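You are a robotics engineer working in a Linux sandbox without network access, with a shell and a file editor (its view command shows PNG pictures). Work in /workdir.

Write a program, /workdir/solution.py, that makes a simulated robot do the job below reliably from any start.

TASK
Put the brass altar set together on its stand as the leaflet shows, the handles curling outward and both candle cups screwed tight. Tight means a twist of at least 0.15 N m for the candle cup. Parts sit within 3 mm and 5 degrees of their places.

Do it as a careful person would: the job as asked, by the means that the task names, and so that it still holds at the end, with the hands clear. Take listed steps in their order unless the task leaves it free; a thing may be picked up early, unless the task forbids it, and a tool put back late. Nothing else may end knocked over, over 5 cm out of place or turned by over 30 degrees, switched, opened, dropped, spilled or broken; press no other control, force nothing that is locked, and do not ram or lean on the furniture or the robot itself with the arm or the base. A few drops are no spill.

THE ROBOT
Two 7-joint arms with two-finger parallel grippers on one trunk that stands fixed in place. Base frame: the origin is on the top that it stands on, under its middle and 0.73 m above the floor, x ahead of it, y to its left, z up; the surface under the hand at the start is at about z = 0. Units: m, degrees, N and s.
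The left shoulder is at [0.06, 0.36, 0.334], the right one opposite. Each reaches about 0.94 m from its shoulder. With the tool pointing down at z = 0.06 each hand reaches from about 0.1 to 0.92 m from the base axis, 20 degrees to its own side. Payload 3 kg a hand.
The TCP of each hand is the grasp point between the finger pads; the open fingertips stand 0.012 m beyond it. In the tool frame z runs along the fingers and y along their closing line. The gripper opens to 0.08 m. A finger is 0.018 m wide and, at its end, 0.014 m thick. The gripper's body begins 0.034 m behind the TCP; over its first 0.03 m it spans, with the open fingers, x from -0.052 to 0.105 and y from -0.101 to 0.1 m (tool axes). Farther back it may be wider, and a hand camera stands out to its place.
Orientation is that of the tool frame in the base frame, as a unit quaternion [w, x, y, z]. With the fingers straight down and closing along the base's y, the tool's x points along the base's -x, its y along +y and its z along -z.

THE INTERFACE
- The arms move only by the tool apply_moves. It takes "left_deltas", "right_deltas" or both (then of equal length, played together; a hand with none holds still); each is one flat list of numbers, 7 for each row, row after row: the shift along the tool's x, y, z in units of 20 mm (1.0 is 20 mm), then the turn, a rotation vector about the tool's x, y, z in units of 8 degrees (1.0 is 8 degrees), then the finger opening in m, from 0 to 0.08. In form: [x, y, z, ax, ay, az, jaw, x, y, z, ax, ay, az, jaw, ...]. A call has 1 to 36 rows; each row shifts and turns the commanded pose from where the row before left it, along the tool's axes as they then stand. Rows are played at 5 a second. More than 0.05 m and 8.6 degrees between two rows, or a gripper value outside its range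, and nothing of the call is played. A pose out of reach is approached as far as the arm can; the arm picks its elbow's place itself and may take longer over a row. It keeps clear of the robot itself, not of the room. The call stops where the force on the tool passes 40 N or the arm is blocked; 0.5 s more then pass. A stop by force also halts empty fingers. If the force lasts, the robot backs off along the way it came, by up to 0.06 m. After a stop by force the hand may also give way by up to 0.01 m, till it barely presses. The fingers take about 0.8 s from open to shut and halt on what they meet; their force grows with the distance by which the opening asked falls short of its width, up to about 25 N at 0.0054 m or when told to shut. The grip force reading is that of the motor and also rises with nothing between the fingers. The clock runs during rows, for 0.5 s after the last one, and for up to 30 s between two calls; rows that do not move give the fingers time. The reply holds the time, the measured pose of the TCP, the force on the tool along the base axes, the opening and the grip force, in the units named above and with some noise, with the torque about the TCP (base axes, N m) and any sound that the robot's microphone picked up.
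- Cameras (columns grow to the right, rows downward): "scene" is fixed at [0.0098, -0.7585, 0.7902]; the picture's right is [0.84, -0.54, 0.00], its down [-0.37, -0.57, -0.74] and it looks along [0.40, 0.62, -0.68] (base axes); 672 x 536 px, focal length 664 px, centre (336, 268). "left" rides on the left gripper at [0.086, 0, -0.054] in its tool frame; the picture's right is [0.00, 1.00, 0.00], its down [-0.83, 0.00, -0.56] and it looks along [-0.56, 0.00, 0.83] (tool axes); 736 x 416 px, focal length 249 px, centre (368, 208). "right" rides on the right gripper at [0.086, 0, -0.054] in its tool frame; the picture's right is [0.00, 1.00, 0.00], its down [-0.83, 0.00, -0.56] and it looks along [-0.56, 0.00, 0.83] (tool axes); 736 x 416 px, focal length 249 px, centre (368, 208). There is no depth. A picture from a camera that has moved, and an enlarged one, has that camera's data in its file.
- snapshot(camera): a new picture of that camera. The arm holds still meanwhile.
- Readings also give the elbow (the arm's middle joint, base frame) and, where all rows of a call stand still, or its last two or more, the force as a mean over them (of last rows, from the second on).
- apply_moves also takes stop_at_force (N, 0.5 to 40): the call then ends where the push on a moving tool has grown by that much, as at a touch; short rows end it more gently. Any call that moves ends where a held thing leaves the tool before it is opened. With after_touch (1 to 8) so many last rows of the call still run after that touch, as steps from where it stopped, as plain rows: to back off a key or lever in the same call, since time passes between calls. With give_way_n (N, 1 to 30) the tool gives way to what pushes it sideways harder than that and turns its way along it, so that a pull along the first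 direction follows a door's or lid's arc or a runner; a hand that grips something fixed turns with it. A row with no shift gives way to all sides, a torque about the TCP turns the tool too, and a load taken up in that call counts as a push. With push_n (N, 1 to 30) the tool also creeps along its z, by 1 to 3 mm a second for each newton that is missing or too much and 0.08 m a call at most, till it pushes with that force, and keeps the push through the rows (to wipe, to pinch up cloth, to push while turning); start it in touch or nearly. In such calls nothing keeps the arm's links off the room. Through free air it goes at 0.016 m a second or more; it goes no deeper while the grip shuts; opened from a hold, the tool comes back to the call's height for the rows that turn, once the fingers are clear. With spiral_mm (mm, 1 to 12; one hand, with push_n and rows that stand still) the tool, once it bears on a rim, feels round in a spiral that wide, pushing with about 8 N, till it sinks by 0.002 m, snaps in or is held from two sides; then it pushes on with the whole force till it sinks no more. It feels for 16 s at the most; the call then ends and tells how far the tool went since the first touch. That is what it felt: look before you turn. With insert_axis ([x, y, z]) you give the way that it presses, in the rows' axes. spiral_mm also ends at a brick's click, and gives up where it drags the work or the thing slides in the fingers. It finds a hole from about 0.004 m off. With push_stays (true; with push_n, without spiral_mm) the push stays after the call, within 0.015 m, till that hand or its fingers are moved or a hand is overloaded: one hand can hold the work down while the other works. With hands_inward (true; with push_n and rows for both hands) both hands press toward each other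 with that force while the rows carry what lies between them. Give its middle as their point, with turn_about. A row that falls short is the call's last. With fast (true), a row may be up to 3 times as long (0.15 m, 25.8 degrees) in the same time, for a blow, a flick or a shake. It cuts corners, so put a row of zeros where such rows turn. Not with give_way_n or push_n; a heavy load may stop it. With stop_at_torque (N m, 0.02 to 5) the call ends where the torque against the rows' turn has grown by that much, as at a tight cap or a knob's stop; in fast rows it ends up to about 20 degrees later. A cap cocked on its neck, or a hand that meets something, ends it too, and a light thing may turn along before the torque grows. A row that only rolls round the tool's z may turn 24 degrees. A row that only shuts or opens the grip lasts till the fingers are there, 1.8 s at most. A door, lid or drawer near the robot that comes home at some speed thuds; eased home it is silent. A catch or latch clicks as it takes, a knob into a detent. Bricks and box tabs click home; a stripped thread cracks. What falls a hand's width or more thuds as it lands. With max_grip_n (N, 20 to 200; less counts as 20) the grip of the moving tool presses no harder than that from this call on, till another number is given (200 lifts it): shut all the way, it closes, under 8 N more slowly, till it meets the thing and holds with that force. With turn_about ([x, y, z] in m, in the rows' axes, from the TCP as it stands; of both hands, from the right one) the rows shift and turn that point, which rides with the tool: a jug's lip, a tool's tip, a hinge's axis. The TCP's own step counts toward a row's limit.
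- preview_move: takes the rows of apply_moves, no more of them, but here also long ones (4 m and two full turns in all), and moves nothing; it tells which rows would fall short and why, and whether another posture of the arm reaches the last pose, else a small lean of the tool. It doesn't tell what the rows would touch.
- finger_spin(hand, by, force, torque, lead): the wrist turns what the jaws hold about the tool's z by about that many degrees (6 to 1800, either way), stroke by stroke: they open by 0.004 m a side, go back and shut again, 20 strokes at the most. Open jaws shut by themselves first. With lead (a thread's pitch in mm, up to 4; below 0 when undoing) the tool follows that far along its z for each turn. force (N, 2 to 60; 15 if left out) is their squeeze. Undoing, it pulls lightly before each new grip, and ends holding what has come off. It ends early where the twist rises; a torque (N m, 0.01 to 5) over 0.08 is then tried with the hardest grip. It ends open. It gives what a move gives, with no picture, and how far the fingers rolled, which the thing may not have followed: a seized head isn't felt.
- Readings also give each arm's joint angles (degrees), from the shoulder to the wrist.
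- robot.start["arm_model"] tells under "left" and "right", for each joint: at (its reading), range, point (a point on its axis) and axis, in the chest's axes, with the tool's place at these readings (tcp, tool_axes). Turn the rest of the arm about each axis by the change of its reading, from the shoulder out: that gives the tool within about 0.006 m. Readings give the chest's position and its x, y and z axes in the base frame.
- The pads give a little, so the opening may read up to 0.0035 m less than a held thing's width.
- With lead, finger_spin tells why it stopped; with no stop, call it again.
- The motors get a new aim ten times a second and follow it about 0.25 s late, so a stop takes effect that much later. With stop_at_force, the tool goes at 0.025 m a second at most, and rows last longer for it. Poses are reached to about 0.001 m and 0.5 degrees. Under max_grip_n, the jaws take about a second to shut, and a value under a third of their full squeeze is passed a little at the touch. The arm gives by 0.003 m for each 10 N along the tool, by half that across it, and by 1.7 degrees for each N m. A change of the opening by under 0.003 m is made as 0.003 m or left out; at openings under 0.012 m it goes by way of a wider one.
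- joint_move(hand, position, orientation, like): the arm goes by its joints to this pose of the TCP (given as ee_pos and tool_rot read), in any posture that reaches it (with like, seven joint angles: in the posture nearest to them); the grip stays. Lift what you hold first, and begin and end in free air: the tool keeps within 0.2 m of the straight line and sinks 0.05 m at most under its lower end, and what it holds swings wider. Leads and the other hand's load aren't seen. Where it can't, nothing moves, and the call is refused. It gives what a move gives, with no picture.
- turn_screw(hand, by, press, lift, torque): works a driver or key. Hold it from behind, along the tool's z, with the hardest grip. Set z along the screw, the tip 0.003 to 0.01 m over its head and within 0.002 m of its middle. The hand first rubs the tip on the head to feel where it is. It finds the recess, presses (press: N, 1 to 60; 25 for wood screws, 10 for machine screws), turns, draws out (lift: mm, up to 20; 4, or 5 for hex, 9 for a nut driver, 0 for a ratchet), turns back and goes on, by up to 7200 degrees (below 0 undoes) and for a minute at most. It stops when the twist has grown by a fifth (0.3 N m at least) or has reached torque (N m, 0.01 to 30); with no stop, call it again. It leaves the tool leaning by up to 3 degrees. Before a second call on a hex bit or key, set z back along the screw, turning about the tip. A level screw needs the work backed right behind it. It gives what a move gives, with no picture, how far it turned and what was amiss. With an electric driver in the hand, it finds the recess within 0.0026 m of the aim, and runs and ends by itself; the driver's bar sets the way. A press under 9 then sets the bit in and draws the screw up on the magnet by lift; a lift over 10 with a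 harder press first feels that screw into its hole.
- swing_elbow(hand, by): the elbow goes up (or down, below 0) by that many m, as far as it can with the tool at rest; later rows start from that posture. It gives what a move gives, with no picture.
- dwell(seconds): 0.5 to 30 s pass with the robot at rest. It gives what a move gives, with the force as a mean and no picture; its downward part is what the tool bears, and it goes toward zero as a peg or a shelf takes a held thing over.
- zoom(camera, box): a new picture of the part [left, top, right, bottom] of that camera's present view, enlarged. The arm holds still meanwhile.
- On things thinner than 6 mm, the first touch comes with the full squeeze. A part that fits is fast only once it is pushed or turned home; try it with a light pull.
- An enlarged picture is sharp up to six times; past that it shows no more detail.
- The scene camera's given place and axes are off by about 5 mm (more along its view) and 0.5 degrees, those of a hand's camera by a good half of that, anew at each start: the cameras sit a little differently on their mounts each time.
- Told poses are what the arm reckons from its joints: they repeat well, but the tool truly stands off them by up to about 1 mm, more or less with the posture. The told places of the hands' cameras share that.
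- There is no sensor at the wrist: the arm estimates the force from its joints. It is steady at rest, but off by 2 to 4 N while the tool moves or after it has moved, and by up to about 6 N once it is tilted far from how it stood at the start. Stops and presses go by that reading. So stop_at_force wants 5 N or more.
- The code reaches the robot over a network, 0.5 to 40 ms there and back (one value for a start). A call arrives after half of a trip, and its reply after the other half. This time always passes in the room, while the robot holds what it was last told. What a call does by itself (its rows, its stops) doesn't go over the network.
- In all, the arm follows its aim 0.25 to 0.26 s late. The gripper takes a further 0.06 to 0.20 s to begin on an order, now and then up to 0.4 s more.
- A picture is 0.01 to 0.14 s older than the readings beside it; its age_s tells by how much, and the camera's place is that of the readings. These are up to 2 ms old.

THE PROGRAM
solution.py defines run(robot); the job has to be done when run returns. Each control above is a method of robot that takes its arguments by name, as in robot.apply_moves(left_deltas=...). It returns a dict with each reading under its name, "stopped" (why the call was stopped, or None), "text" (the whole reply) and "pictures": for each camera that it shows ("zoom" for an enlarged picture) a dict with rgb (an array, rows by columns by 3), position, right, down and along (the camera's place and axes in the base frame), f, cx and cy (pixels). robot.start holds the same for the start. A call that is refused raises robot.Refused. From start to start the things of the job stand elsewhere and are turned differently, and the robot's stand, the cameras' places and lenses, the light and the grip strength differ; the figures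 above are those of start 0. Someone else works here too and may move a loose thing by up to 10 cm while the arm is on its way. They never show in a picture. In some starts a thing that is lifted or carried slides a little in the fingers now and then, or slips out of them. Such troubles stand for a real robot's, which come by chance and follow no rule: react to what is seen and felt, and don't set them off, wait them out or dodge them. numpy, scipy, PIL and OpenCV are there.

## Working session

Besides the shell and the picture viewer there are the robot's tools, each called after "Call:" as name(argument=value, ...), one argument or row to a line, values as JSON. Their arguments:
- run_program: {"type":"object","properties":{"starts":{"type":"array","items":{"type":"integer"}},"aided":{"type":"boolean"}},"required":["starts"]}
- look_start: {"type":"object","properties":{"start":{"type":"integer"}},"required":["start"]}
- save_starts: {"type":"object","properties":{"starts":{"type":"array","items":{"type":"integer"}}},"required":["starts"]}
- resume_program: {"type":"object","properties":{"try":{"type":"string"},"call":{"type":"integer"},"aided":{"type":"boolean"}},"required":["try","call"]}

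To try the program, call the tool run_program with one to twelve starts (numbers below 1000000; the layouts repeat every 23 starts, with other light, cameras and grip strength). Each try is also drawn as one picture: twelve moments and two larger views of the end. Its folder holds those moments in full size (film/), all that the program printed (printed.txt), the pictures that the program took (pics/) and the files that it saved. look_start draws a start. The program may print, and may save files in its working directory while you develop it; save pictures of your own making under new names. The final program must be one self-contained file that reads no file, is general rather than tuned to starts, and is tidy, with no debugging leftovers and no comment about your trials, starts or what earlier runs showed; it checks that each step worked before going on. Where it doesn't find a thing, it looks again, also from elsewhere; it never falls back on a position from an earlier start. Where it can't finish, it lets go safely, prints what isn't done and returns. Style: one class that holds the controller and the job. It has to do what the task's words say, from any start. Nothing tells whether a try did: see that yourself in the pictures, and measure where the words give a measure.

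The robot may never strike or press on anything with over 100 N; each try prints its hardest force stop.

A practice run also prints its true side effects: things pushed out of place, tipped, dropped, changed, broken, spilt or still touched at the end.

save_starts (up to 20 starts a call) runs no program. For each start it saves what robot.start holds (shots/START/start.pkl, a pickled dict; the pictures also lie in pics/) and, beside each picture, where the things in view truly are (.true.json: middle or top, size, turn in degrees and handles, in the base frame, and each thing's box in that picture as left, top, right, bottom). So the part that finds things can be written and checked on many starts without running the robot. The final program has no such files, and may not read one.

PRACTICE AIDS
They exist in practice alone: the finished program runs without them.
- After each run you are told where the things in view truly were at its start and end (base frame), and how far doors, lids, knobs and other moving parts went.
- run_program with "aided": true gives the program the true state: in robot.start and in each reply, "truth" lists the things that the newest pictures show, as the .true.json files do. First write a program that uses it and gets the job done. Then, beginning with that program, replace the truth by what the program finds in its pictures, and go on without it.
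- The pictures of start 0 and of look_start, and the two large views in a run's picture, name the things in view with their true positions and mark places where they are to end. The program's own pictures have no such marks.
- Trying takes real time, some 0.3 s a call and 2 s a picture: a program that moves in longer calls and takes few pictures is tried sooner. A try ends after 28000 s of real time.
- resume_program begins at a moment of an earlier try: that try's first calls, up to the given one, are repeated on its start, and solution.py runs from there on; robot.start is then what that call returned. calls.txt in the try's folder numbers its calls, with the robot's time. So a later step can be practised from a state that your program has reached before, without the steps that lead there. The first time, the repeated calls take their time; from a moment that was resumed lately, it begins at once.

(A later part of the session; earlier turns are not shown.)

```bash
    def measure_grip(self, thing, view):
        """Measures how a part sits in the fingers, also where it has slid or swung; tells whether that was seen."""
        views, pivot = self.prepare([view], thing), np.array([0, 0, 0.003])
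        found = self.fit(thing["kind"], thing["grip"], views, (0.001, 0.001, 0.001, 1, 3, 1), pivot)
        if found["match"] < 0.7:
            steps = [shift(x, 0, z) for x in (-0.006, 0, 0.006) for z in (-0.006, 0, 0.006, 0.012)]
            steps += [about(pivot, turn(Y, angle)) for angle in (-60, -45, -30, -15, 15, 30, 45, 60)]
            for step in steps:
                other = self.fit(thing["kind"], step @ thing["grip"], views, (0.003, 0.001, 0.003, 2, 8, 2), pivot)
                if other["count"] > 40 and other["match"] > max(found["match"] + 0.1, 0.65):
                    found = other
        self.note("in hand", thing["kind"], "%.2f" % found["match"], found["count"], (found["pose"] @ inverse(thing["grip"]))[:3, 3] * 1000, Rotation.from_matrix((found["pose"] @ inverse(thing["grip"]))[:3, :3]).as_rotvec(degrees=True), "w", self.width(thing["hand"]))
        if found["match"] > 0.55 and found["count"] > 25:
            thing["grip"] = found["pose"]
            return True
        return False

    def creep(self, hand, goal, offsets, force):
        """Nears a pose by way of offsets from it, making up for half of each miss; tells why it stopped."""
        start = self.tool(hand)
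        for offset in offsets:
            station = shift(offset) @ goal
            stopped = self.slide(hand, station, stride=0.01, start=start, stop_at_force=force)
            if stopped:
                return stopped
            miss = inverse(station) @ self.tool(hand)
            start = station @ nudge(np.r_[miss[:3, 3], Rotation.from_matrix(miss[:3, :3]).as_rotvec()] / 2)
        return None

    def approach(self, thing, station, ways):
        """Brings open fingers around a part; gives the hand and the number of its grip, or None."""
        for hand, number in ways:
            grip = GRIPS[thing["kind"]]["tools"][number]
            joints = self.solve(hand, (thing["pose"] @ grip @ STANDOFF)[None], [station[hand][1][number]])[0][0]
            if not self.work_with(hand):
                continue
            self.set_jaw(hand, max(station["openings"][number], self.jaw[hand]))
            if self.travel(hand, joints):
                break
        else:
            return None
        self.note("approach", thing["kind"], hand, GRIPS[thing["kind"]]["styles"][number], "open", station["openings"][number], "cost %.1f" % station[hand][0][number])
        self.set_jaw(hand, OPEN)
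        found = self.measure(thing, [self.photo(hand, self.skin(thing))], (0.002, 0.002, 0.001, 0.7, 0.7, 2))
        if found["count"] > 25 and found["match"] < 0.45 or self.audit([self.photo(hand)]):
            return None
        if found["count"] > 25:
            thing["pose"] = found["pose"] if lean(thing["pose"]) else self.upright(thing, found["pose"])
        self.set_jaw(hand, station["openings"][number])
        goal = thing["pose"] @ grip
        stopped = self.creep(hand, goal, STANDOFF[2, 3] * goal[:3, 2] * np.array([[0.45], [0.2], [0]]), 10)
        self.note("at grip", stopped, (inverse(goal) @ self.tool(hand))[:3, 3] * 1000)
        if apart(goal, self.tool(hand))[0] > 0.003:
            self.slide(hand, goal @ STANDOFF, stride=0.012)
            return None
        return hand, number

    def upright(self, thing, pose):
        """A pose with the place and the heading of the given one, and no lean."""
        middle = SOLIDS[thing["kind"]]["middle"]
        return shift(carry(pose, middle[None])[0]) @ turn(Z, heading(pose[:3, 0])) @ shift(-middle)

    def take(self, thing, station, ways):
        """Grips a part and lifts it; tells whether it is held."""
        rise = self.clearing(thing)
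        chosen = self.approach(thing, station, ways)
        if chosen is None:
            return False
        hand, number = chosen
        width = GRIPS[thing["kind"]]["widths"][number]
        if not width - 0.007 < self.set_jaw(hand, 0) < width + 0.003 or self.width(hand) < 0.002:
            self.show(hand, "wrong width")
            self.set_jaw(hand, station["openings"][number])
            self.slide(hand, self.tool(hand) @ STANDOFF, stride=0.012)
            return False
        thing.update(hand=hand, grip=inverse(self.tool(hand)) @ thing["pose"], holder=None)
        self.load[hand] = thing
        self.slide(hand, shift(0, 0, rise) @ self.tool(hand), stride=0.01)
        self.show(hand, "lifted")
        if self.holds(hand):
            self.measure_grip(thing, self.photo(hand, self.skin(thing)))
        return self.holds(hand)

    def holds(self, hand):
        """Tells whether the hand still has its part; one that has slipped out is forgotten."""
        if self.load[hand] is not None and self.width(hand) < 0.002:
            self.note("LOST", self.load[hand]["kind"])
            self.forget(self.load[hand])
            self.load[hand] = None
        return self.load[hand] is not None

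    def carry_to(self, thing, goal, rise, any_heading):
        """Brings a held part over its place; gives the place as it is headed there and the opening to let go with."""
        hand = thing["hand"]
        aligned = heading(inverse(thing["grip"])[:3, 1]) - 90
        goals = np.array([goal @ turn(Z, angle - aligned) for angle in FINE] if any_heading else [goal])
        tools = goals @ inverse(thing["grip"])
        found = self.stances(thing, tools, np.full(len(tools), self.width(hand) + 0.002), rise, [hand])
        costs, joints = found[hand]
        costs = costs + np.abs(joints - self.joints(hand)).sum(1) / 600
        self.note("carry", "%.1f" % costs.min())
        for i in np.argsort(costs)[:4]:
            above = self.solve(hand, (shift(0, 0, rise) @ tools[i])[None], [joints[i]])[0][0]
            if np.isfinite(costs[i]) and self.holds(hand) and self.travel(hand, above) and self.holds(hand):
                return goals[i], found["openings"][i]
        return None, None

    def let_go(self, thing, opening):
        hand = thing["hand"]
        thing.update(pose=self.tool(hand) @ thing["grip"], hand=None, grip=None)
        self.load[hand] = None
        self.set_jaw(hand, opening)
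        self.slide(hand, self.tool(hand) @ STANDOFF, stride=0.012)

    def set_down(self, thing, poses):
        """Leaves a held part in the first of some poses that the hand can reach; tells whether it did."""
        hand = thing["hand"]
        for pose in poses:
            goal, opening = self.carry_to(thing, pose, 0.05, thing["kind"] in ROUND or not lean(pose))
            if goal is not None:
                self.measure_grip(thing, self.photo(hand, self.skin(thing)))
                tool = goal @ inverse(thing["grip"])
                self.creep(hand, tool, np.outer((0.008, -0.004), Z), 7)
                self.show(hand, "set down %s" % ((self.tool(hand) - tool)[:3, 3] * 1000))
            if not self.holds(hand):
                return False
            if goal is not None:
                self.let_go(thing, opening)
                return True
        return False

    def put_aside(self, thing, first=()):
        """Leaves a held part on the board: as planned, else upright or lying, else where it came from."""
        hand = thing["hand"]
        poses = [*first, *self.rests(thing, False, 5), *self.rests(thing, True, 3), thing["pose"]]
        if not self.set_down(thing, poses) and self.holds(hand):
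            self.slide(hand, shift(0, 0, -self.skin(thing)[:, 2].min()) @ self.tool(hand), stride=0.01, stop_at_force=7)
            self.let_go(thing, min(OPEN, self.width(hand) + 0.015))
EOF
cat > src/70_job.py <<'EOF'

    # ------------------------------------------------------------ the job

    def seated(self, kind, side):
        """The part of a kind that sits in the middle or on that side, or None; the stand itself is there too."""
        return next((thing for thing in self.things if thing["kind"] == kind and
                     (thing["side"] in (0, side) or kind == "stand")), None)

    def seat(self, kind, side):
        """The pose in which a part belongs."""
        base, height = SEATS[kind][:2]
        place = turn(Z, 90 - 90 * side) @ shift(0, EAR_Y, 0) if kind == "handle" else shift(0, side * ROD_Y, 0)
        return self.seated(base, side)["pose"] @ place @ shift(0, 0, height)

    def take_aim(self, thing, side):
        """Measures a held part and its seat in one picture; tells whether the stand is where it should be."""
        seat = self.seat(thing["kind"], side)
        marks = [self.seated(kind, side) for kind in SEATS[thing["kind"]][3]]
        points = self.skin(marks[0])
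        points = points[np.linalg.norm((points - seat[:3, 3])[:, :2], axis=1) < (0.1 if side else 0.2)]
        view = self.photo(thing["hand"], np.r_[self.skin(thing), points])
        self.measure_grip(thing, view)
        unseen = True
        for mark in marks:
            found = self.measure(mark, [view], (0.002, 0.002, 0.001, 0.1, 0.1, 0.5))
            if found["count"] > 40 and found["match"] > 0.55:
                pose = self.upright(mark, found["pose"])
                self.move_stand(pose @ inverse(mark["pose"]) if mark is self.stand else shift((pose - mark["pose"])[:3, 3]))
                mark["pose"] = pose
                return True
            unseen &= found["count"] <= 40
        return unseen

    def push_home(self, thing, goal):
        """Lowers a held part into its seat, feeling round for the way in if it lands on a rim; tells whether it sits."""
        hand, depth = thing["hand"], SEATS[thing["kind"]][2]
        tool = goal @ inverse(thing["grip"])

        def height():
            return self.tool(hand)[2, 3] - tool[2, 3]

        def press(start):
            below = shift(0, 0, tool[2, 3] - 0.005 - start[2, 3]) @ start
            self.slide(hand, below, stride=0.005, start=start, stop_at_force=10)
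            self.show(hand, "pressed %s" % ((self.tool(hand) - tool)[:3, 3] * 1000))

        if not self.creep(hand, tool, np.outer(depth + np.array([0.015, 0.008, 0.003]), Z), 10):
            press(shift(0, 0, depth + 0.003) @ tool)
        if self.holds(hand) and 0.0025 < height() < depth + 0.004:
            self.play(hand, [np.zeros(6)] * 3, push_n=9, spiral_mm=4, insert_axis=(-self.tool(hand)[2, :3]).tolist())
            self.show(hand, "spiral %s %s" % ((self.tool(hand) - tool)[:3, 3] * 1000, self.state["text"].split("]]")[-1]))
            if self.holds(hand) and 0.0025 < height() < depth - 0.003:
                press(self.tool(hand))
        return self.holds(hand) and height() < 0.0025

    def put_on(self, thing, side):
        """Sets a held part on its seat and lets go; tells whether it did."""
        hand, kind = thing["hand"], thing["kind"]
        rise = SEATS[kind][2] + 0.025
        for _ in range(3):
            seat = self.seat(kind, side)
            goal, opening = self.carry_to(thing, seat, rise, kind in ROUND)
            if goal is None:
                return False
            if not self.take_aim(thing, side):
                self.relocate_stand()
                continue
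            goal = self.seat(kind, side) @ inverse(seat) @ goal
            if self.push_home(thing, goal):
                self.let_go(thing, opening)
                return True
            self.slide(hand, shift(0, 0, (goal @ inverse(thing["grip"]) - self.tool(hand))[2, 3] + rise) @ self.tool(hand),
                       stride=0.01)
            if not self.holds(hand):
                return False
        return False

    def check_seat(self, thing, side):
        """Looks whether a part sits in its place, and notes it as seated if so."""
        kind, hand = thing["kind"], self.working
        seat = self.seat(kind, side)
        views = [self.photo(hand, self.skin(thing))]
        for doubt in ((0.001, 0.001, 0.001, 1, 1, 2), (0.003, 0.003, 0.004, 6, 6, 6)):
            found = self.measure(thing, views, doubt)
            pose = found["pose"]
            if found["count"] > 60 and found["match"] > 0.6:
                off = np.linalg.norm((pose - seat)[:3, 3])
                self.note("seat", kind, (pose - seat)[:3, 3] * 1000, "lean %.1f" % lean(pose))
                if off < 0.0028 and lean(pose) < 4 and (kind in ROUND or apart(pose, seat)[1] < 5):
                    thing.update(pose=self.upright(thing, pose), side=side)
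                    return True
            if len(views) == 1:
                views = self.close_views(self.middle(thing), 0.07, (35, 45, 45), [hand]) or views
        return False

    def fit_part(self, kind, side):
        """Brings a part of this kind to its seat; tells whether it sits there."""
        for _ in range(12):
            if self.missing():
                self.search()
            seat = self.seat(kind, side)
            candidates = sorted(self.loose(kind), key=lambda thing: np.linalg.norm(self.middle(thing) - seat[:3, 3]))
            if not candidates:
                return False
            thing = self.inspect(candidates[0])
            if thing is None or thing["kind"] != kind or self.audit([self.photo(self.working)]):
                continue
            way = self.plan(thing, seat)
            if way is None:
                return False
            station, pose, grips = way
            if not self.take(thing, station, grips):
                continue
            hand = thing["hand"]
            if pose is seat and self.put_on(thing, side):
                if self.check_seat(thing, side):
                    return True
            elif self.holds(hand):
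                self.put_aside(thing, [] if pose is seat else [pose])
        return False

    def tighten(self, side):
        """Screws down the cup that stands on a rod; tells whether it is home and tight."""
        cup = self.seated("cup", side)
        grips = GRIPS["cup"]
        for _ in range(3):
            station = self.station(cup, cup["pose"], 0.05, grips["styles"] == 0)
            chosen = self.approach(cup, station, [way[1:] for way in self.best_grips("cup", station, station, False)
                                                  if np.isfinite(way[0])])
            if chosen is None:
                continue
            hand = chosen[0]
            for _ in range(3):
                stopped = self.call("finger_spin", hand=hand, by=1800, force=15, torque=TWIST, lead=PITCH)["stopped"]
                self.show(hand, "spun " + self.state["text"].split("]]")[-1].replace("\n", " "))
                if stopped:
                    break
            self.set_jaw(hand, station["openings"][chosen[1]])
            self.slide(hand, self.tool(hand) @ STANDOFF, stride=0.012)
            cup["pose"] = self.stand["pose"] @ shift(0, side * ROD_Y, CUP_HOME)
            self.measure(cup, self.close_views(self.middle(cup), 0.04, (20, 25), [hand]), (0.002, 0.002, 0.003, 2, 2, 2))
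            if stopped and "torque asked for" in stopped:
                return True
        return False

    def assemble(self, steps):
        """Works through the steps in their order, taking each off the list once it is done."""
        if not self.survey():
            return
        while steps:
            kind, side = steps[0]
            self.note("=======", kind, side)
            if not self.fit_part(kind, side) or kind == "cup" and not self.tighten(side):
                return
            steps.pop(0)

    def run(self):
        steps = [(kind, side) for kind, count in PARTS.items() for side in ((0,) if count == 1 else (1, -1))]
        try:
            self.assemble(steps)
        except self.robot.Refused as refusal:
            print("A move was refused:", refusal)
        for hand in HANDS:
            if self.holds(hand):
                self.put_aside(self.load[hand])
        for hand in HANDS:
            self.work_with(hand)
        names = [{1: "left ", 0: "", -1: "right "}[side] + kind for kind, side in steps]
        print("Not done: " + ", ".join(names) if names else "The altar set is assembled.")
EOF
cat > src/99_run.py <<'EOF'


def run(robot):
    AltarSet(robot).run()
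EOF
python3 - <<'EOF'
s=open('/workdir/src/20_shapes.py').read()
s=s.replace('''

def attitudes(kind):''','''LYING = {"lid": 115, "stem": 90, "cup": 90, "candle": 90}


def attitudes(kind):''')
open('/workdir/src/20_shapes.py','w').write(s)
s=open('/workdir/dev/common.py').read()
a=s.index("            if k=='stand':\n"); b=s.index("        s.add('mast'")
s=s[:a]+"""            if k=='stand':
                s.stand=th; s.board=th['pose'].copy()
                for o in('board','furniture'): s.add(o,s.board)
"""+s[b:]
s=s.replace("if 'leaflet' in t['name']: s.add(","if 'leaflet' in t['name']: s.leaflet=s.add(")
s=s.replace("np.set_printoptions(precision=4,","np.set_printoptions(precision=3,")
s=s.replace("s.note(tag,h,T[:3,3],'z',T[:3,2].round(3),'F',r[h+'_force'],'T',r[h+'_torque'],'w',r[h+'_grip_width'],'g',r[h+'_grasp_force'],'q',s.joints(h).round(0),r['stopped'] or '')","s.note(tag,h,T[:3,3],'F',r[h+'_force'],'w',r[h+'_grip_width'],'q',s.joints(h).round(0).astype(int),(r['stopped'] or '')[:90])")
s=s.replace("s.log.append(dict(pic=p,cam=k.get('camera'),tag=s.tag,","s.log.append(dict(pic=dict(p,rgb=cv2.imencode('.jpg',p['rgb'],[1,95,cv2.IMWRITE_JPEG_SAMPLING_FACTOR,cv2.IMWRITE_JPEG_SAMPLING_FACTOR_444])[1]),cam=k.get('camera'),tag='%.0f %s'%(s.state['time'],s.tag),")
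s=s.replace("    def note(s,*a): P(","    def note(s,*a): s.tag=' '.join(map(str,a[:2]))[:20]; P(")
open('/workdir/dev/common.py','w').write(s)
s=open('/workdir/tools/lg.py').read()
s=s.replace("    return pickle.load(open(d+'/log.pkl','rb'))","""    L=pickle.load(open(d+'/log.pkl','rb'))
    for e in L:
        if e['pic']['rgb'].ndim<3: e['pic']['rgb']=cv2.imdecode(e['pic']['rgb'],1)
    return L""")
s=s[:s.index("if __name__")]+'''if __name__=='__main__':
    # lg.py run start t0 t1 [cols scale]
    a=sys.argv; L=load(int(a[1]),a[2])
    mont([img(e) for e in L if float(a[3])<=e['read']['time']<=float(a[4])],'/workdir/pics/m1.png',int(a[5]) if len(a)>5 else 4,float(a[6]) if len(a)>6 else .5)
'''
open('/workdir/tools/lg.py','w').write(s)
EOF
cat > dev/full.py <<'EOF'
def job(b): b.run()
EOF
cat > dev/survey.py <<'EOF'
def job(b):
    b.note('survey',b.survey(),b.missing())
    for t in b.loose('censer','lid','stem','pan','cup'): b.inspect(t)
    b.note('leaflet',b.leaflet['pose'][:3,3],'missing',b.missing())
    pickle.dump(b.things,open('things.pkl','wb'))
EOF
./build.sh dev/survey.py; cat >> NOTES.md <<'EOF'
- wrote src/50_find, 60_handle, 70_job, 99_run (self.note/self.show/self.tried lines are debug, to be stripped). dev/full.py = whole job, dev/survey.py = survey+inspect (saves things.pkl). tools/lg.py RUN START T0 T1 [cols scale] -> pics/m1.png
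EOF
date
```

```text
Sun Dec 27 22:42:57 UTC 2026
```

Call:
run_program(
  starts=[21],
  aided=true,
)

```text
start 21: the program ran to its end; ended at 324 s after 203 calls; force stops 0; side effects: none; picture: runs/022_start21/film.png
truly, at the start (base frame, m): brass censer middle [0.628, 0.518, 0.042], turned 111.0 degrees; censer handle middle [0.45, 0.226, 0.049], turned 90.0 degrees; censer handle middle [0.45, 0.063, 0.049], turned -90.0 degrees; censer lid middle [0.326, -0.15, 0.04], turned 167.0 degrees; candlestick stem middle [0.294, 0.353, 0.045], turned -94.0 degrees; drip pan middle [0.25, 0.439, 0.021], turned -120.0 degrees; red candle middle [0.45, 0.305, 0.05], turned -90.0 degrees; candlestick stem middle [0.482, -0.215, 0.045], turned 81.0 degrees; drip pan middle [0.459, -0.293, 0.017], turned 71.0 degrees; red candle middle [0.45, -0.015, 0.05], turned -90.0 degrees; candle cup middle [0.456, 0.603, 0.018], turned 95.0 degrees; candle cup middle [0.39, -0.147, 0.026], turned 88.0 degrees; altar set leaflet middle [0.64, 0.145, 0.133], turned -90.0 degrees; rosewood stand middle [0.335, 0.145, 0.085], turned -90.0 degrees; felt board middle [0.375, 0.145, 0.014], turned -90.0 degrees
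truly, at the end (base frame, m): brass censer middle [0.628, 0.518, 0.042], turned 111.0 degrees; censer handle middle [0.45, 0.226, 0.049], turned 90.0 degrees; censer handle middle [0.45, 0.063, 0.049], turned -90.0 degrees; censer lid middle [0.326, -0.15, 0.04], turned 167.0 degrees; candlestick stem middle [0.294, 0.353, 0.045], turned -94.0 degrees; drip pan middle [0.25, 0.439, 0.021], turned -120.0 degrees; red candle middle [0.45, 0.305, 0.05], turned -90.0 degrees; candlestick stem middle [0.482, -0.215, 0.045], turned 81.0 degrees; drip pan middle [0.459, -0.293, 0.017], turned 71.0 degrees; red candle middle [0.45, -0.015, 0.05], turned -90.0 degrees; candle cup middle [0.456, 0.603, 0.018], turned 95.0 degrees; candle cup middle [0.39, -0.147, 0.026], turned 88.0 degrees; herb spinner crank middle [0.503, 0.885, 0.248], turned to -0.0 degrees (shut 0.0, open 360.0); kumquat middle [0.31, 0.83, 0.105], turned -93.0 degrees; altar set leaflet middle [0.64, 0.145, 0.133], turned -90.0 degrees; herb spinner middle [0.54, 1.014, 0.158], turned -90.0 degrees
truly, parts that move: herb spinner crank turns from 0 (shut) to 360 (open) degrees: -0 at the start, -0 to -0 on the way, -0 at the end
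```

```bash
cd /workdir; cat $(ls -d runs/* | tail -1)/out.txt | cut -c1-200
```

```text
[51 43] calibrated right 5 0.89 [0.336 0.145 0.011] [ 0.961  1.234 -1.617]
[101 84] calibrated left 5 0.91 [0.335 0.145 0.012] [-0.192 -1.129  0.815]
[112 95] spot [0.45  0.304 0.045] candle 0.78 0.67 5 candle0 590/1029/0.78
[112 95] spot [ 0.45  -0.015  0.044] candle 0.72 0.69 5 candle1 719/1166/0.72
[112 98] spot [0.643 0.525 0.029] censer 0.28 0.86 3 censer113 5079/6781/0.22 censer114 5044/6815/0.28 censer111 5028/6821/0.17
[112 101] spot [0.249 0.44  0.022] pan 0.62 0.94 5 pan2 4727/6512/0.62 pan178 4180/5470/0.61 pan20 3943/5506/0.38
[112 103] spot [ 0.326 -0.151  0.022] lid 0.61 0.91 5 pan169 3526/4312/0.40 pan5 3460/4755/0.36 lid3 3397/5546/0.61
[112 106] spot [ 0.461 -0.296  0.017] pan 0.78 0.87 5 pan36 2115/3313/0.78 pan36 1905/3325/0.78 pan144 1876/2544/0.71
[112 109] spot [ 0.483 -0.216  0.03 ] stem 0.75 0.87 5 stem0 2337/3423/0.75 stem176 1963/1954/0.39 cup6 1957/2505/0.49
[112 112] spot [0.294 0.354 0.031] stem 0.74 0.89 5 stem1 2610/4044/0.74 stem179 2184/2351/0.42 cup5 2050/2891/0.50
[112 115] spot [0.456 0.602 0.018] cup 0.86 0.85 5 cup180 1212/1663/0.86 cup2 1087/1851/0.56 cup92 966/1473/0.46
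[112 117] spot [ 0.392 -0.148  0.024] cup 0.45 0.87 5 cup92 1709/2110/0.45 cup88 1632/2117/0.45 stem91 1538/1864/0.18
[112 119] spot [0.699 0.493 0.01 ] censer 0.02 0.92 3 censer109 3895/5058/0.00 censer109 3893/5086/0.01 censer107 3887/5117/0.02
[112 122] spot [0.451 0.07  0.041] handle 0.70 0.78 5 handle1 812/1190/0.70 handle1 682/1191/0.70 handle1 613/1190/0.70
[112 124] spot [0.451 0.219 0.042] handle 0.71 0.74 5 handle1 504/849/0.71 handle1 393/846/0.70
[152 147] inspect censer [0.633 0.512 0.042] 3 stem 0.18 0.93 [0.625 0.556 0.032] lean 95.7 stem96 1154/1213/0.18 stem103 1153/1105/0.16 stem89 1080/1099/0.15
[167 159] inspect censer [0.664 0.519 0.055] 3 censer 0.79 0.96 [0.581 0.508 0.057] lean 108.8 censer109 4936/7039/0.78 censer109 4926/7039/0.79 censer109 4684/6133/0.59
[167 159] survey True []
[190 177] inspect pan [0.249 0.438 0.02 ] 3 pan 0.95 0.97 [0.25  0.439 0.012] lean 0.1 pan0 3049/3282/0.95 pan180 2641/2774/0.95 pan0 2581/3282/0.95
[212 196] inspect lid [ 0.325 -0.152  0.038] 3 lid 0.94 0.91 [ 0.326 -0.15   0.011] lean 0.3 pan168 2243/2199/0.60 pan12 2201/2586/0.59 lid0 1996/2749/0.94
[231 211] inspect pan [ 0.46  -0.293  0.016] 3 pan 0.86 0.97 [ 0.459 -0.288  0.009] lean 34.7 pan35 1768/2570/0.85 pan35 1675/2571/0.86 pan145 1655/2167/0.76
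[248 225] inspect stem [ 0.482 -0.215  0.045] 3 stem 0.67 0.90 [ 0.482 -0.215  0.012] lean 0.1 stem0 1312/1727/0.67 cup3 1133/1303/0.43 cup173 1121/993/0.48
[266 241] inspect stem [0.293 0.353 0.045] 3 stem 0.73 0.90 [0.294 0.353 0.012] lean 0.3 stem0 1358/1757/0.73 cup3 1117/1277/0.37 cup172 1098/949/0.48
[282 255] inspect cup [0.456 0.603 0.017] 3 cup 0.87 0.93 [0.456 0.603 0.036] lean 179.0 cup179 657/911/0.87 cup2 514/1108/0.41
[302 271] inspect cup [ 0.39  -0.148  0.025] 3 cup 0.86 0.95 [ 0.372 -0.143  0.026] lean 90.4 cup90 1152/1200/0.85 cup90 1068/1200/0.86 cup97 1013/1061/0.36
[320 288] inspect censer [0.628 0.518 0.041] 3 censer 0.10 0.83 [0.677 0.56  0.028] lean 77.3 censer77 4848/7168/0.08 censer77 4795/7297/0.10 censer86 4723/6726/0.08
[320 288] leaflet [0.642 0.143 0.   ] missing ['censer']
```

```bash
cd /workdir && wc -l src/*.py dev/*.py tools/*.py && cat build.sh
```

```text
    95 src/10_head.py
   168 src/20_shapes.py
   298 src/30_arm.py
   184 src/40_see.py
   337 src/50_find.py
   276 src/60_handle.py
   169 src/70_job.py
     4 src/99_run.py
    89 dev/base.py
    77 dev/common.py
    18 dev/e1.py
    26 dev/e10.py
    13 dev/e11.py
    26 dev/e12.py
    23 dev/e13.py
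    19 dev/e14.py
    19 dev/e15.py
    12 dev/e16.py
    24 dev/e17.py
    35 dev/e2.py
    31 dev/e3.py
    29 dev/e4.py
    22 dev/e5.py
     1 dev/full.py
    36 dev/phys.py
     5 dev/survey.py
    69 tools/bundle.py
    16 tools/lg.py
    12 tools/mont.py
    29 tools/off.py
    33 tools/ortho.py
    50 tools/refine.py
    17 tools/tab.py
  2262 total
#!/bin/bash
cd /workdir
if [ -n "$1" ]; then cat $(ls src/*.py | grep -v 99_) dev/common.py "$@" > solution.py; else cat src/*.py > solution.py; fi
python3 -m py_compile solution.py
```

```bash
cd /workdir && cat src/10_head.py src/20_shapes.py
```

```text
"""Assembles the brass altar set on its stand with two arms and their hand cameras."""
import cv2
import numpy as np
from scipy import ndimage
from scipy.spatial import ConvexHull
from scipy.spatial.transform import Rotation

X, Y, Z = np.eye(3)
HANDS = ("left", "right")
OPEN = 0.08


# ---------------------------------------------------------------- geometry
# A pose is a 4 x 4 matrix. Lengths are in m and angles in degrees.

def unit(v):
    v = np.asarray(v, float)
    return v / np.linalg.norm(v, axis=-1, keepdims=True)


def turn(axis, degrees):
    """The pose that turns about an axis through the origin."""
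    pose = np.eye(4)
    pose[:3, :3] = Rotation.from_rotvec(unit(axis) * np.radians(degrees)).as_matrix()
    return pose


def shift(x, y=None, z=None):
    pose = np.eye(4)
    pose[:3, 3] = x if y is None else (x, y, z)
    return pose


def nudge(step):
    """The pose of a small step: a shift, then a rotation vector in radians."""
    pose = shift(step[:3])
    pose[:3, :3] = Rotation.from_rotvec(step[3:6]).as_matrix()
    return pose


def inverse(pose):
    return np.linalg.inv(pose)


def carry(pose, points):
    """Points moved by one pose, or by each of a stack of poses."""
    return points @ np.swapaxes(pose[..., :3, :3], -1, -2) + pose[..., None, :3, 3]


def apart(a, b):
    """The distance and the angle between two poses."""
    cosine = (np.trace(a[:3, :3].T @ b[:3, :3]) - 1) / 2
    return np.linalg.norm(a[:3, 3] - b[:3, 3]), np.degrees(np.arccos(np.clip(cosine, -1, 1)))


def lean(pose):
    """The angle between a pose's z and the vertical."""
    return np.degrees(np.arccos(np.clip(pose[2, 2], -1, 1)))


def heading(v):
    return np.degrees(np.arctan2(v[1], v[0]))


def about(point, move):
    """The same move, with its turn about a point."""
    return shift(point) @ move @ shift(-np.asarray(point))


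DOWN = turn(Y, 180)
MOUNT = np.array([[0, -0.8262, -0.5634, 0.086], [1, 0, 0, 0], [0, -0.5634, 0.8262, -0.054], [0, 0, 0, 1]])
MOUNT[:3, :3] = Rotation.from_matrix(MOUNT[:3, :3]).as_matrix()


def hand_balls(opening):
    """Balls (x, y, z, radius) that fill the hand, in the tool frame; the fingers' come first."""
    balls = []
    for side in (-1, 1):
        inner = opening / 2
        balls += [(x, side * (inner + y), z, 0.004) for x in (-0.0055, 0.0055) for y in (0.004, 0.0105)
                  for z in (-0.002, 0.0085)]
        balls += [(x, side * (inner + y), z, 0.007) for x in (-0.004, 0.004)
                  for y, z in ((0.013, -0.012), (0.018, -0.021), (0.019, -0.031))]
    balls += [(x, y, -0.042, 0.007) for x in (-0.013, 0.013) for y in np.linspace(-0.094, 0.094, 15)]
    balls += [(0, y, -0.058, 0.023) for y in np.linspace(-0.081, 0.081, 9)]
    balls += [(0, y, -0.088, 0.031) for y in np.linspace(-0.075, 0.075, 6)]
    balls += [(-0.047, y, z, 0.007) for y in (-0.015, 0, 0.015) for z in (-0.051, -0.078)]
    balls += [(-0.04, 0, -0.064, 0.017), (0.094, 0, -0.066, 0.018), (0.065, 0, -0.08, 0.01), (0.045, 0, -0.088, 0.01)]
    balls += [(0.096, y, -0.053, 0.005) for y in (-0.009, 0.009)]
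    balls += [(0, 0, -0.14, 0.052), (0, 0.058, -0.13, 0.036), (0, -0.085, -0.112, 0.024), (0, 0, -0.19, 0.055),
              (0, 0, -0.23, 0.055)]
    return np.array(balls)


FINGER_BALLS = 28


# ---------------------------------------------------------------- the things
# A shape is a list of convex pieces, each given by its corner points. A part's z runs up from its foot.

def lathe(profile, sides, x=0.0, y=0.0):
    """The pieces of a turned body, from its profile of (radius, height) in mm."""
    profile = np.array(profile, float)
    steps = np.diff(profile, axis=0)
    hollows = 1 + np.flatnonzero(steps[:-1, 0] * steps[1:, 1] < steps[:-1, 1] * steps[1:, 0])
    angles = np.linspace(0, 2 * np.pi, sides, endpoint=False)
    runs = [profile[a:b + 1] for a, b in zip([0, *hollows], [*hollows, len(profile)])]
    return [np.concatenate([np.c_[x + r * np.cos(angles), y + r * np.sin(angles), np.full(sides, z)]
                            for r, z in run]) / 1000 for run in runs if run[-1, 1] > run[0, 1]]


def plate(corners, thickness):
    """A piece from its corners (y, z) and its thickness along x, in mm."""
    return np.array([(x, y, z) for y, z in corners for x in (-thickness / 2, thickness / 2)]) / 1000


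def block(xs, ys, zs):
    """A piece from its spans in mm."""
    return np.array([(x, y, z) for x in xs for y in ys for z in zs]) / 1000


ROD_Y, ROD_TOP, COLLAR, PLINTH, BOARD = 0.122, 0.146, 0.052, 0.024, 0.012
EAR_Y, EAR_TOP = 0.046, 0.0793
PROFILES = {
    "stand": [(33.9, 27.9), (33.9, 28), (27.5, 31), (25, 37), (13.7, 46.5), (13.7, 52), (3.7, 52), (3.7, 143.7),
              (2.5, 146)],
    "censer": [(8, 27), (22, 30), (33.7, 35.5), (42, 49.3), (42, 59.5), (35.3, 73.2), (25.5, 79.3), (25.5, 99.9),
               (28.1, 99.9), (28.1, 102.9)],
    "leg": [(5.5, 0.2), (5.5, 9), (7.6, 23), (9.5, 36)],
    "lid": [(18.5, 0), (21.3, 2), (21.3, 8), (28, 8), (28, 10.4), (24.3, 17.4), (13.6, 26.2), (4.9, 28.3), (4.9, 31.2),
            (9.5, 35.2), (9.5, 45), (1, 55)],
    "stem": [(13.95, 0), (13.95, 4), (9, 8), (16.8, 21.5), (16.1, 30.5), (9.5, 43), (8.4, 55), (12, 60.1), (12, 66)],
    "pan": [(14, 0), (14, 4.2), (28.05, 8), (28.05, 18)],
    "cup": [(11, 0), (11, 2.9), (9, 6), (14.25, 14.1), (14.25, 36.1)],
    "candle": [(6, 0), (8, 3), (8, 70), (3, 75)],
    "ring": [(15.7, 0), (15.7, 14)],
}
HANDLE_RUNGS = [((-7.5, 12), (7.5, 12)), ((-6.4, 28.3), (4.8, 29.1)), ((-7.5, 41.2), (4, 41)),
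                ((-2.9, 57.3), (7, 51.6)), ((6.4, 66.4), (12.2, 56.9)), ((17.8, 69.5), (18, 58.7)),
                ((23.1, 65.4), (21.2, 59.8))]
ROUND = ("lid", "stem", "pan", "cup", "candle")


def build_shapes(sides):
    shapes = {kind: lathe(PROFILES[kind], sides) for kind in ("censer", "ring", *ROUND)}
    shapes["stand"] = [piece for side in (-1, 1) for piece in lathe(PROFILES["stand"], sides, y=side * 1000 * ROD_Y)]
    for angle in np.radians((60, 180, 300)):
        shapes["censer"] += lathe(PROFILES["leg"], sides // 2, 29 * np.cos(angle), 29 * np.sin(angle))
    shapes["censer"] += [block((-6.5, 6.5), (side * 36.5, side * 55.5), (59.8, 1000 * EAR_TOP)) for side in (-1, 1)]
    shapes["handle"] = [block((-3, 3), (-6, 6), (0, 12))]
    shapes["handle"] += [plate(a + b, 6) for a, b in zip(HANDLE_RUNGS, HANDLE_RUNGS[1:])]
    shapes["block"] = [block((-12.3, 12.3), (-18.3, 18.3), (-2, 12))]
    shapes["plinth"] = [block((-52, 52), (-165, 165), (0, 1000 * PLINTH))]
    shapes["leaflet"] = [carry(turn(Z, -90), plate([(-105, 0), (100, 0), (70, 275), (45, 275), (-105, 12)], 436))]
    shapes["board"] = [block((-120, 200), (-430, 430), (-1000 * BOARD, 0)), block((189, 200), (-430, 430), (0, 16))]
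    shapes["furniture"] = [block((-600, 450), (593, 1200), (-700, 85)), block((-600, 450), (640, 1200), (0, 150)),
                           block((-50, 400), (640, 1200), (0, 290)), block((430, 1000), (-900, 200), (-700, 220))]
    shapes["unknown"] = [block((-150, 600), (-900, 900), (-700, 0))]
    shapes["mast"] = [block((-90, 30), (-60, 60), (0, 1100))]
    return shapes


def build_solid(pieces):
    """The face planes of each piece, the middle and half size of the whole, and points on its skin."""
    hulls = [ConvexHull(piece) for piece in pieces]
    skin = np.concatenate([hull.points[hull.simplices[:, i]] * t + hull.points[hull.simplices[:, i - 1]] * (1 - t)
                           for hull in hulls for i in range(3) for t in (0, 0.25, 0.5, 0.75)])
    low, high = skin.min(0), skin.max(0)
    bevels = unit([v for v in np.mgrid[-1:2, -1:2, -1:2].reshape(3, -1).T if v.any()])
    planes = [np.unique(np.r_[hull.equations, np.c_[bevels, -(hull.points @ bevels.T).max(0)]].round(6), axis=0)
              for hull in hulls]
    return dict(planes=planes, middle=(low + high) / 2, half=(high - low) / 2,
                skin=skin[np.unique((skin / 0.009).round(), axis=0, return_index=True)[1]])


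def outside(kind, points):
    """How far points, given in a thing's frame, lie outside it; near its edges the figure falls a little short."""
    return np.min([(points @ planes[:, :3].T + planes[:, 3]).max(-1) for planes in SOLIDS[kind]["planes"]], 0)


SHAPES = build_shapes(40)
SOLIDS = {kind: build_solid(pieces) for kind, pieces in build_shapes(16).items()}
SCENERY = ("plinth", "leaflet", "board", "furniture", "mast", "unknown")
PARTS = {"censer": 1, "handle": 2, "lid": 1, "stem": 2, "pan": 2, "cup": 2, "candle": 2}
HOLDERS = {"handle": "block", "candle": "ring", "stand": "plinth"}
TABLE = ((-0.5, -0.58), (0.39, 0.59))
FACE = shift(-0.097, 0, 0) @ turn(Y, -60)
RESTING_TILTS = {"censer": (0, 81, 109, 180), "lid": (0, 30, 115), "stem": (0, 90, 180), "pan": (0, 30, 150, 180),
                 "cup": (0, 90, 180), "candle": (0, 90), "handle": (0, 90, -90), "stand": (0,)}
LYING = {"lid": 115, "stem": 90, "cup": 90, "candle": 90}


def attitudes(kind):
    """The ways in which a part may be turned while it rests."""
    headings = {0: [0], 180: [0]} if kind in ROUND else {0: range(-30, 31, 5)} if kind == "stand" else {}
    return [turn(Z, angle) @ turn(Y, tilt) for tilt in RESTING_TILTS[kind]
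            for angle in headings.get(tilt, range(0, 360, 30 if kind == "pan" else 15))]


def lowest(kind, pose):
    return min(carry(pose, piece)[:, 2].min() for piece in SHAPES[kind])


def tidy(kind, pose):
    """The same pose, made exactly upright where it nearly is; a round part's y is made level."""
    tilt, middle = lean(pose), SOLIDS[kind]["middle"]
    tilt = 0 if tilt < 2.5 else 180 if tilt > 177.5 else tilt
    if kind in ROUND:
        turned = turn(Z, heading(pose[:3, 2]) if 0 < tilt < 180 else 0) @ turn(Y, tilt)
    elif tilt == 0:
        turned = turn(Z, heading(pose[:3, 0]))
    else:
        return pose
    return shift(carry(pose, middle[None])[0]) @ turned @ shift(-middle)


# Where each part goes: what it sits on, its height there, how deep it engages, and the parts to aim by.
SEATS = {
    "censer": ("stand", 0.0172, 0.007, ("stand",)),
    "handle": ("censer", 0.066, 0.0133, ("censer",)),
    "lid": ("censer", 0.0947, 0.0085, ("censer",)),
    "stem": ("stand", COLLAR, 0.094, ("stand",)),
    "pan": ("stand", 0.118, 0.028, ("stand", "stem")),
    "cup": ("stand", 0.137, 0.009, ("stand", "pan", "stem")),
    "candle": ("stand", 0.151, 0.019, ("cup", "pan", "stand")),
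}
CUP_HOME, PITCH, TWIST = 0.134, 1.25, 0.3

# The ways to hold each part: the point between the pads (y, z in mm), the width there (mm), how far toward the
# fingertips that point lies (mm), the hand's headings about the part's z, its tilts from that z, and a cost.
ALL_ROUND = range(0, 360, 15)
FINE = (*ALL_ROUND, -7.5, 7.5, 172.5, 187.5)
CUP_TILTS = (0, 15, 30, 40, 50, 60, 75, 90, 105, 120, 130, 140, 150)
HOLDS = {
    "censer": [((0, 89.7), 51, 3, ALL_ROUND, (0, 10, 20, 60, 70, 80, 90), 0)],
    "lid": [((0, 40), 19, 4, ALL_ROUND, (0, 15, 30, 45, 60, 75, 90, 105, 120), 0)],
    "stem": [((0, 62), 24, 4, ALL_ROUND, (0, 15, 30), 0),
             ((0, 26), 33, 4, FINE, (45, 60, 75, 90, 105, 120, 135), 0.5),
             ((0, 26), 33, 8, FINE, (45, 60, 75, 90, 105, 120, 135), 2)],
    "pan": [((0, 13), 56, 4, ALL_ROUND, (0, 10, 20, 30, 45, 60, 75, 90, 105, 120, 135, 150, 165, 180), 0)],
    "cup": [((0, 26), 28.5, 4, FINE, CUP_TILTS, 0), ((0, 26), 28.5, 8, FINE, CUP_TILTS, 2),
            ((0, 18), 28.5, 6, FINE, CUP_TILTS[4:], 2), ((0, 33), 28.5, 6, FINE, CUP_TILTS[4:9], 2)],
    "candle": [((0, 54), 16, 3, ALL_ROUND, (0, 15, 30), 0), ((0, 48), 16, 7, FINE, (45, 60, 75, 90), 0.3)],
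    "handle": [((-1, 45), 6, 3, (90, 270), (0, 15, 30, 45, 60, 90), 0),
               ((-1.3, 35), 11.4, 10.5, (0, 180), (60, 75, 90), 1)],
}


def build_grips(kind):
    """Tool poses in the part's frame, with their widths, costs and styles; a style's grips differ only in heading."""
    rows = []
    for number, ((y, z), width, depth, angles, tilts, cost) in enumerate(HOLDS[kind]):
        balls = hand_balls(width / 1000 + 0.01)
        for tilt in sorted({*tilts, *(-tilt for tilt in tilts)}):
            for angle in angles:
                tool = shift(0, y / 1000, z / 1000) @ turn(Z, angle) @ turn(Y, tilt) @ DOWN @ shift(0, 0, -depth / 1000)
                if (outside(kind, carry(tool, balls[:, :3])) - balls[:, 3]).min() > -0.001:
                    rows.append((tool, width / 1000, cost + min(abs(tilt), 90) / 60, 1000 * number + tilt, cost >= 2))
    return dict(zip(("tools", "widths", "costs", "styles", "spare"), map(np.array, zip(*rows))))


GRIPS = {kind: build_grips(kind) for kind in HOLDS}
STANDOFF = shift(0, 0, -0.07)
```

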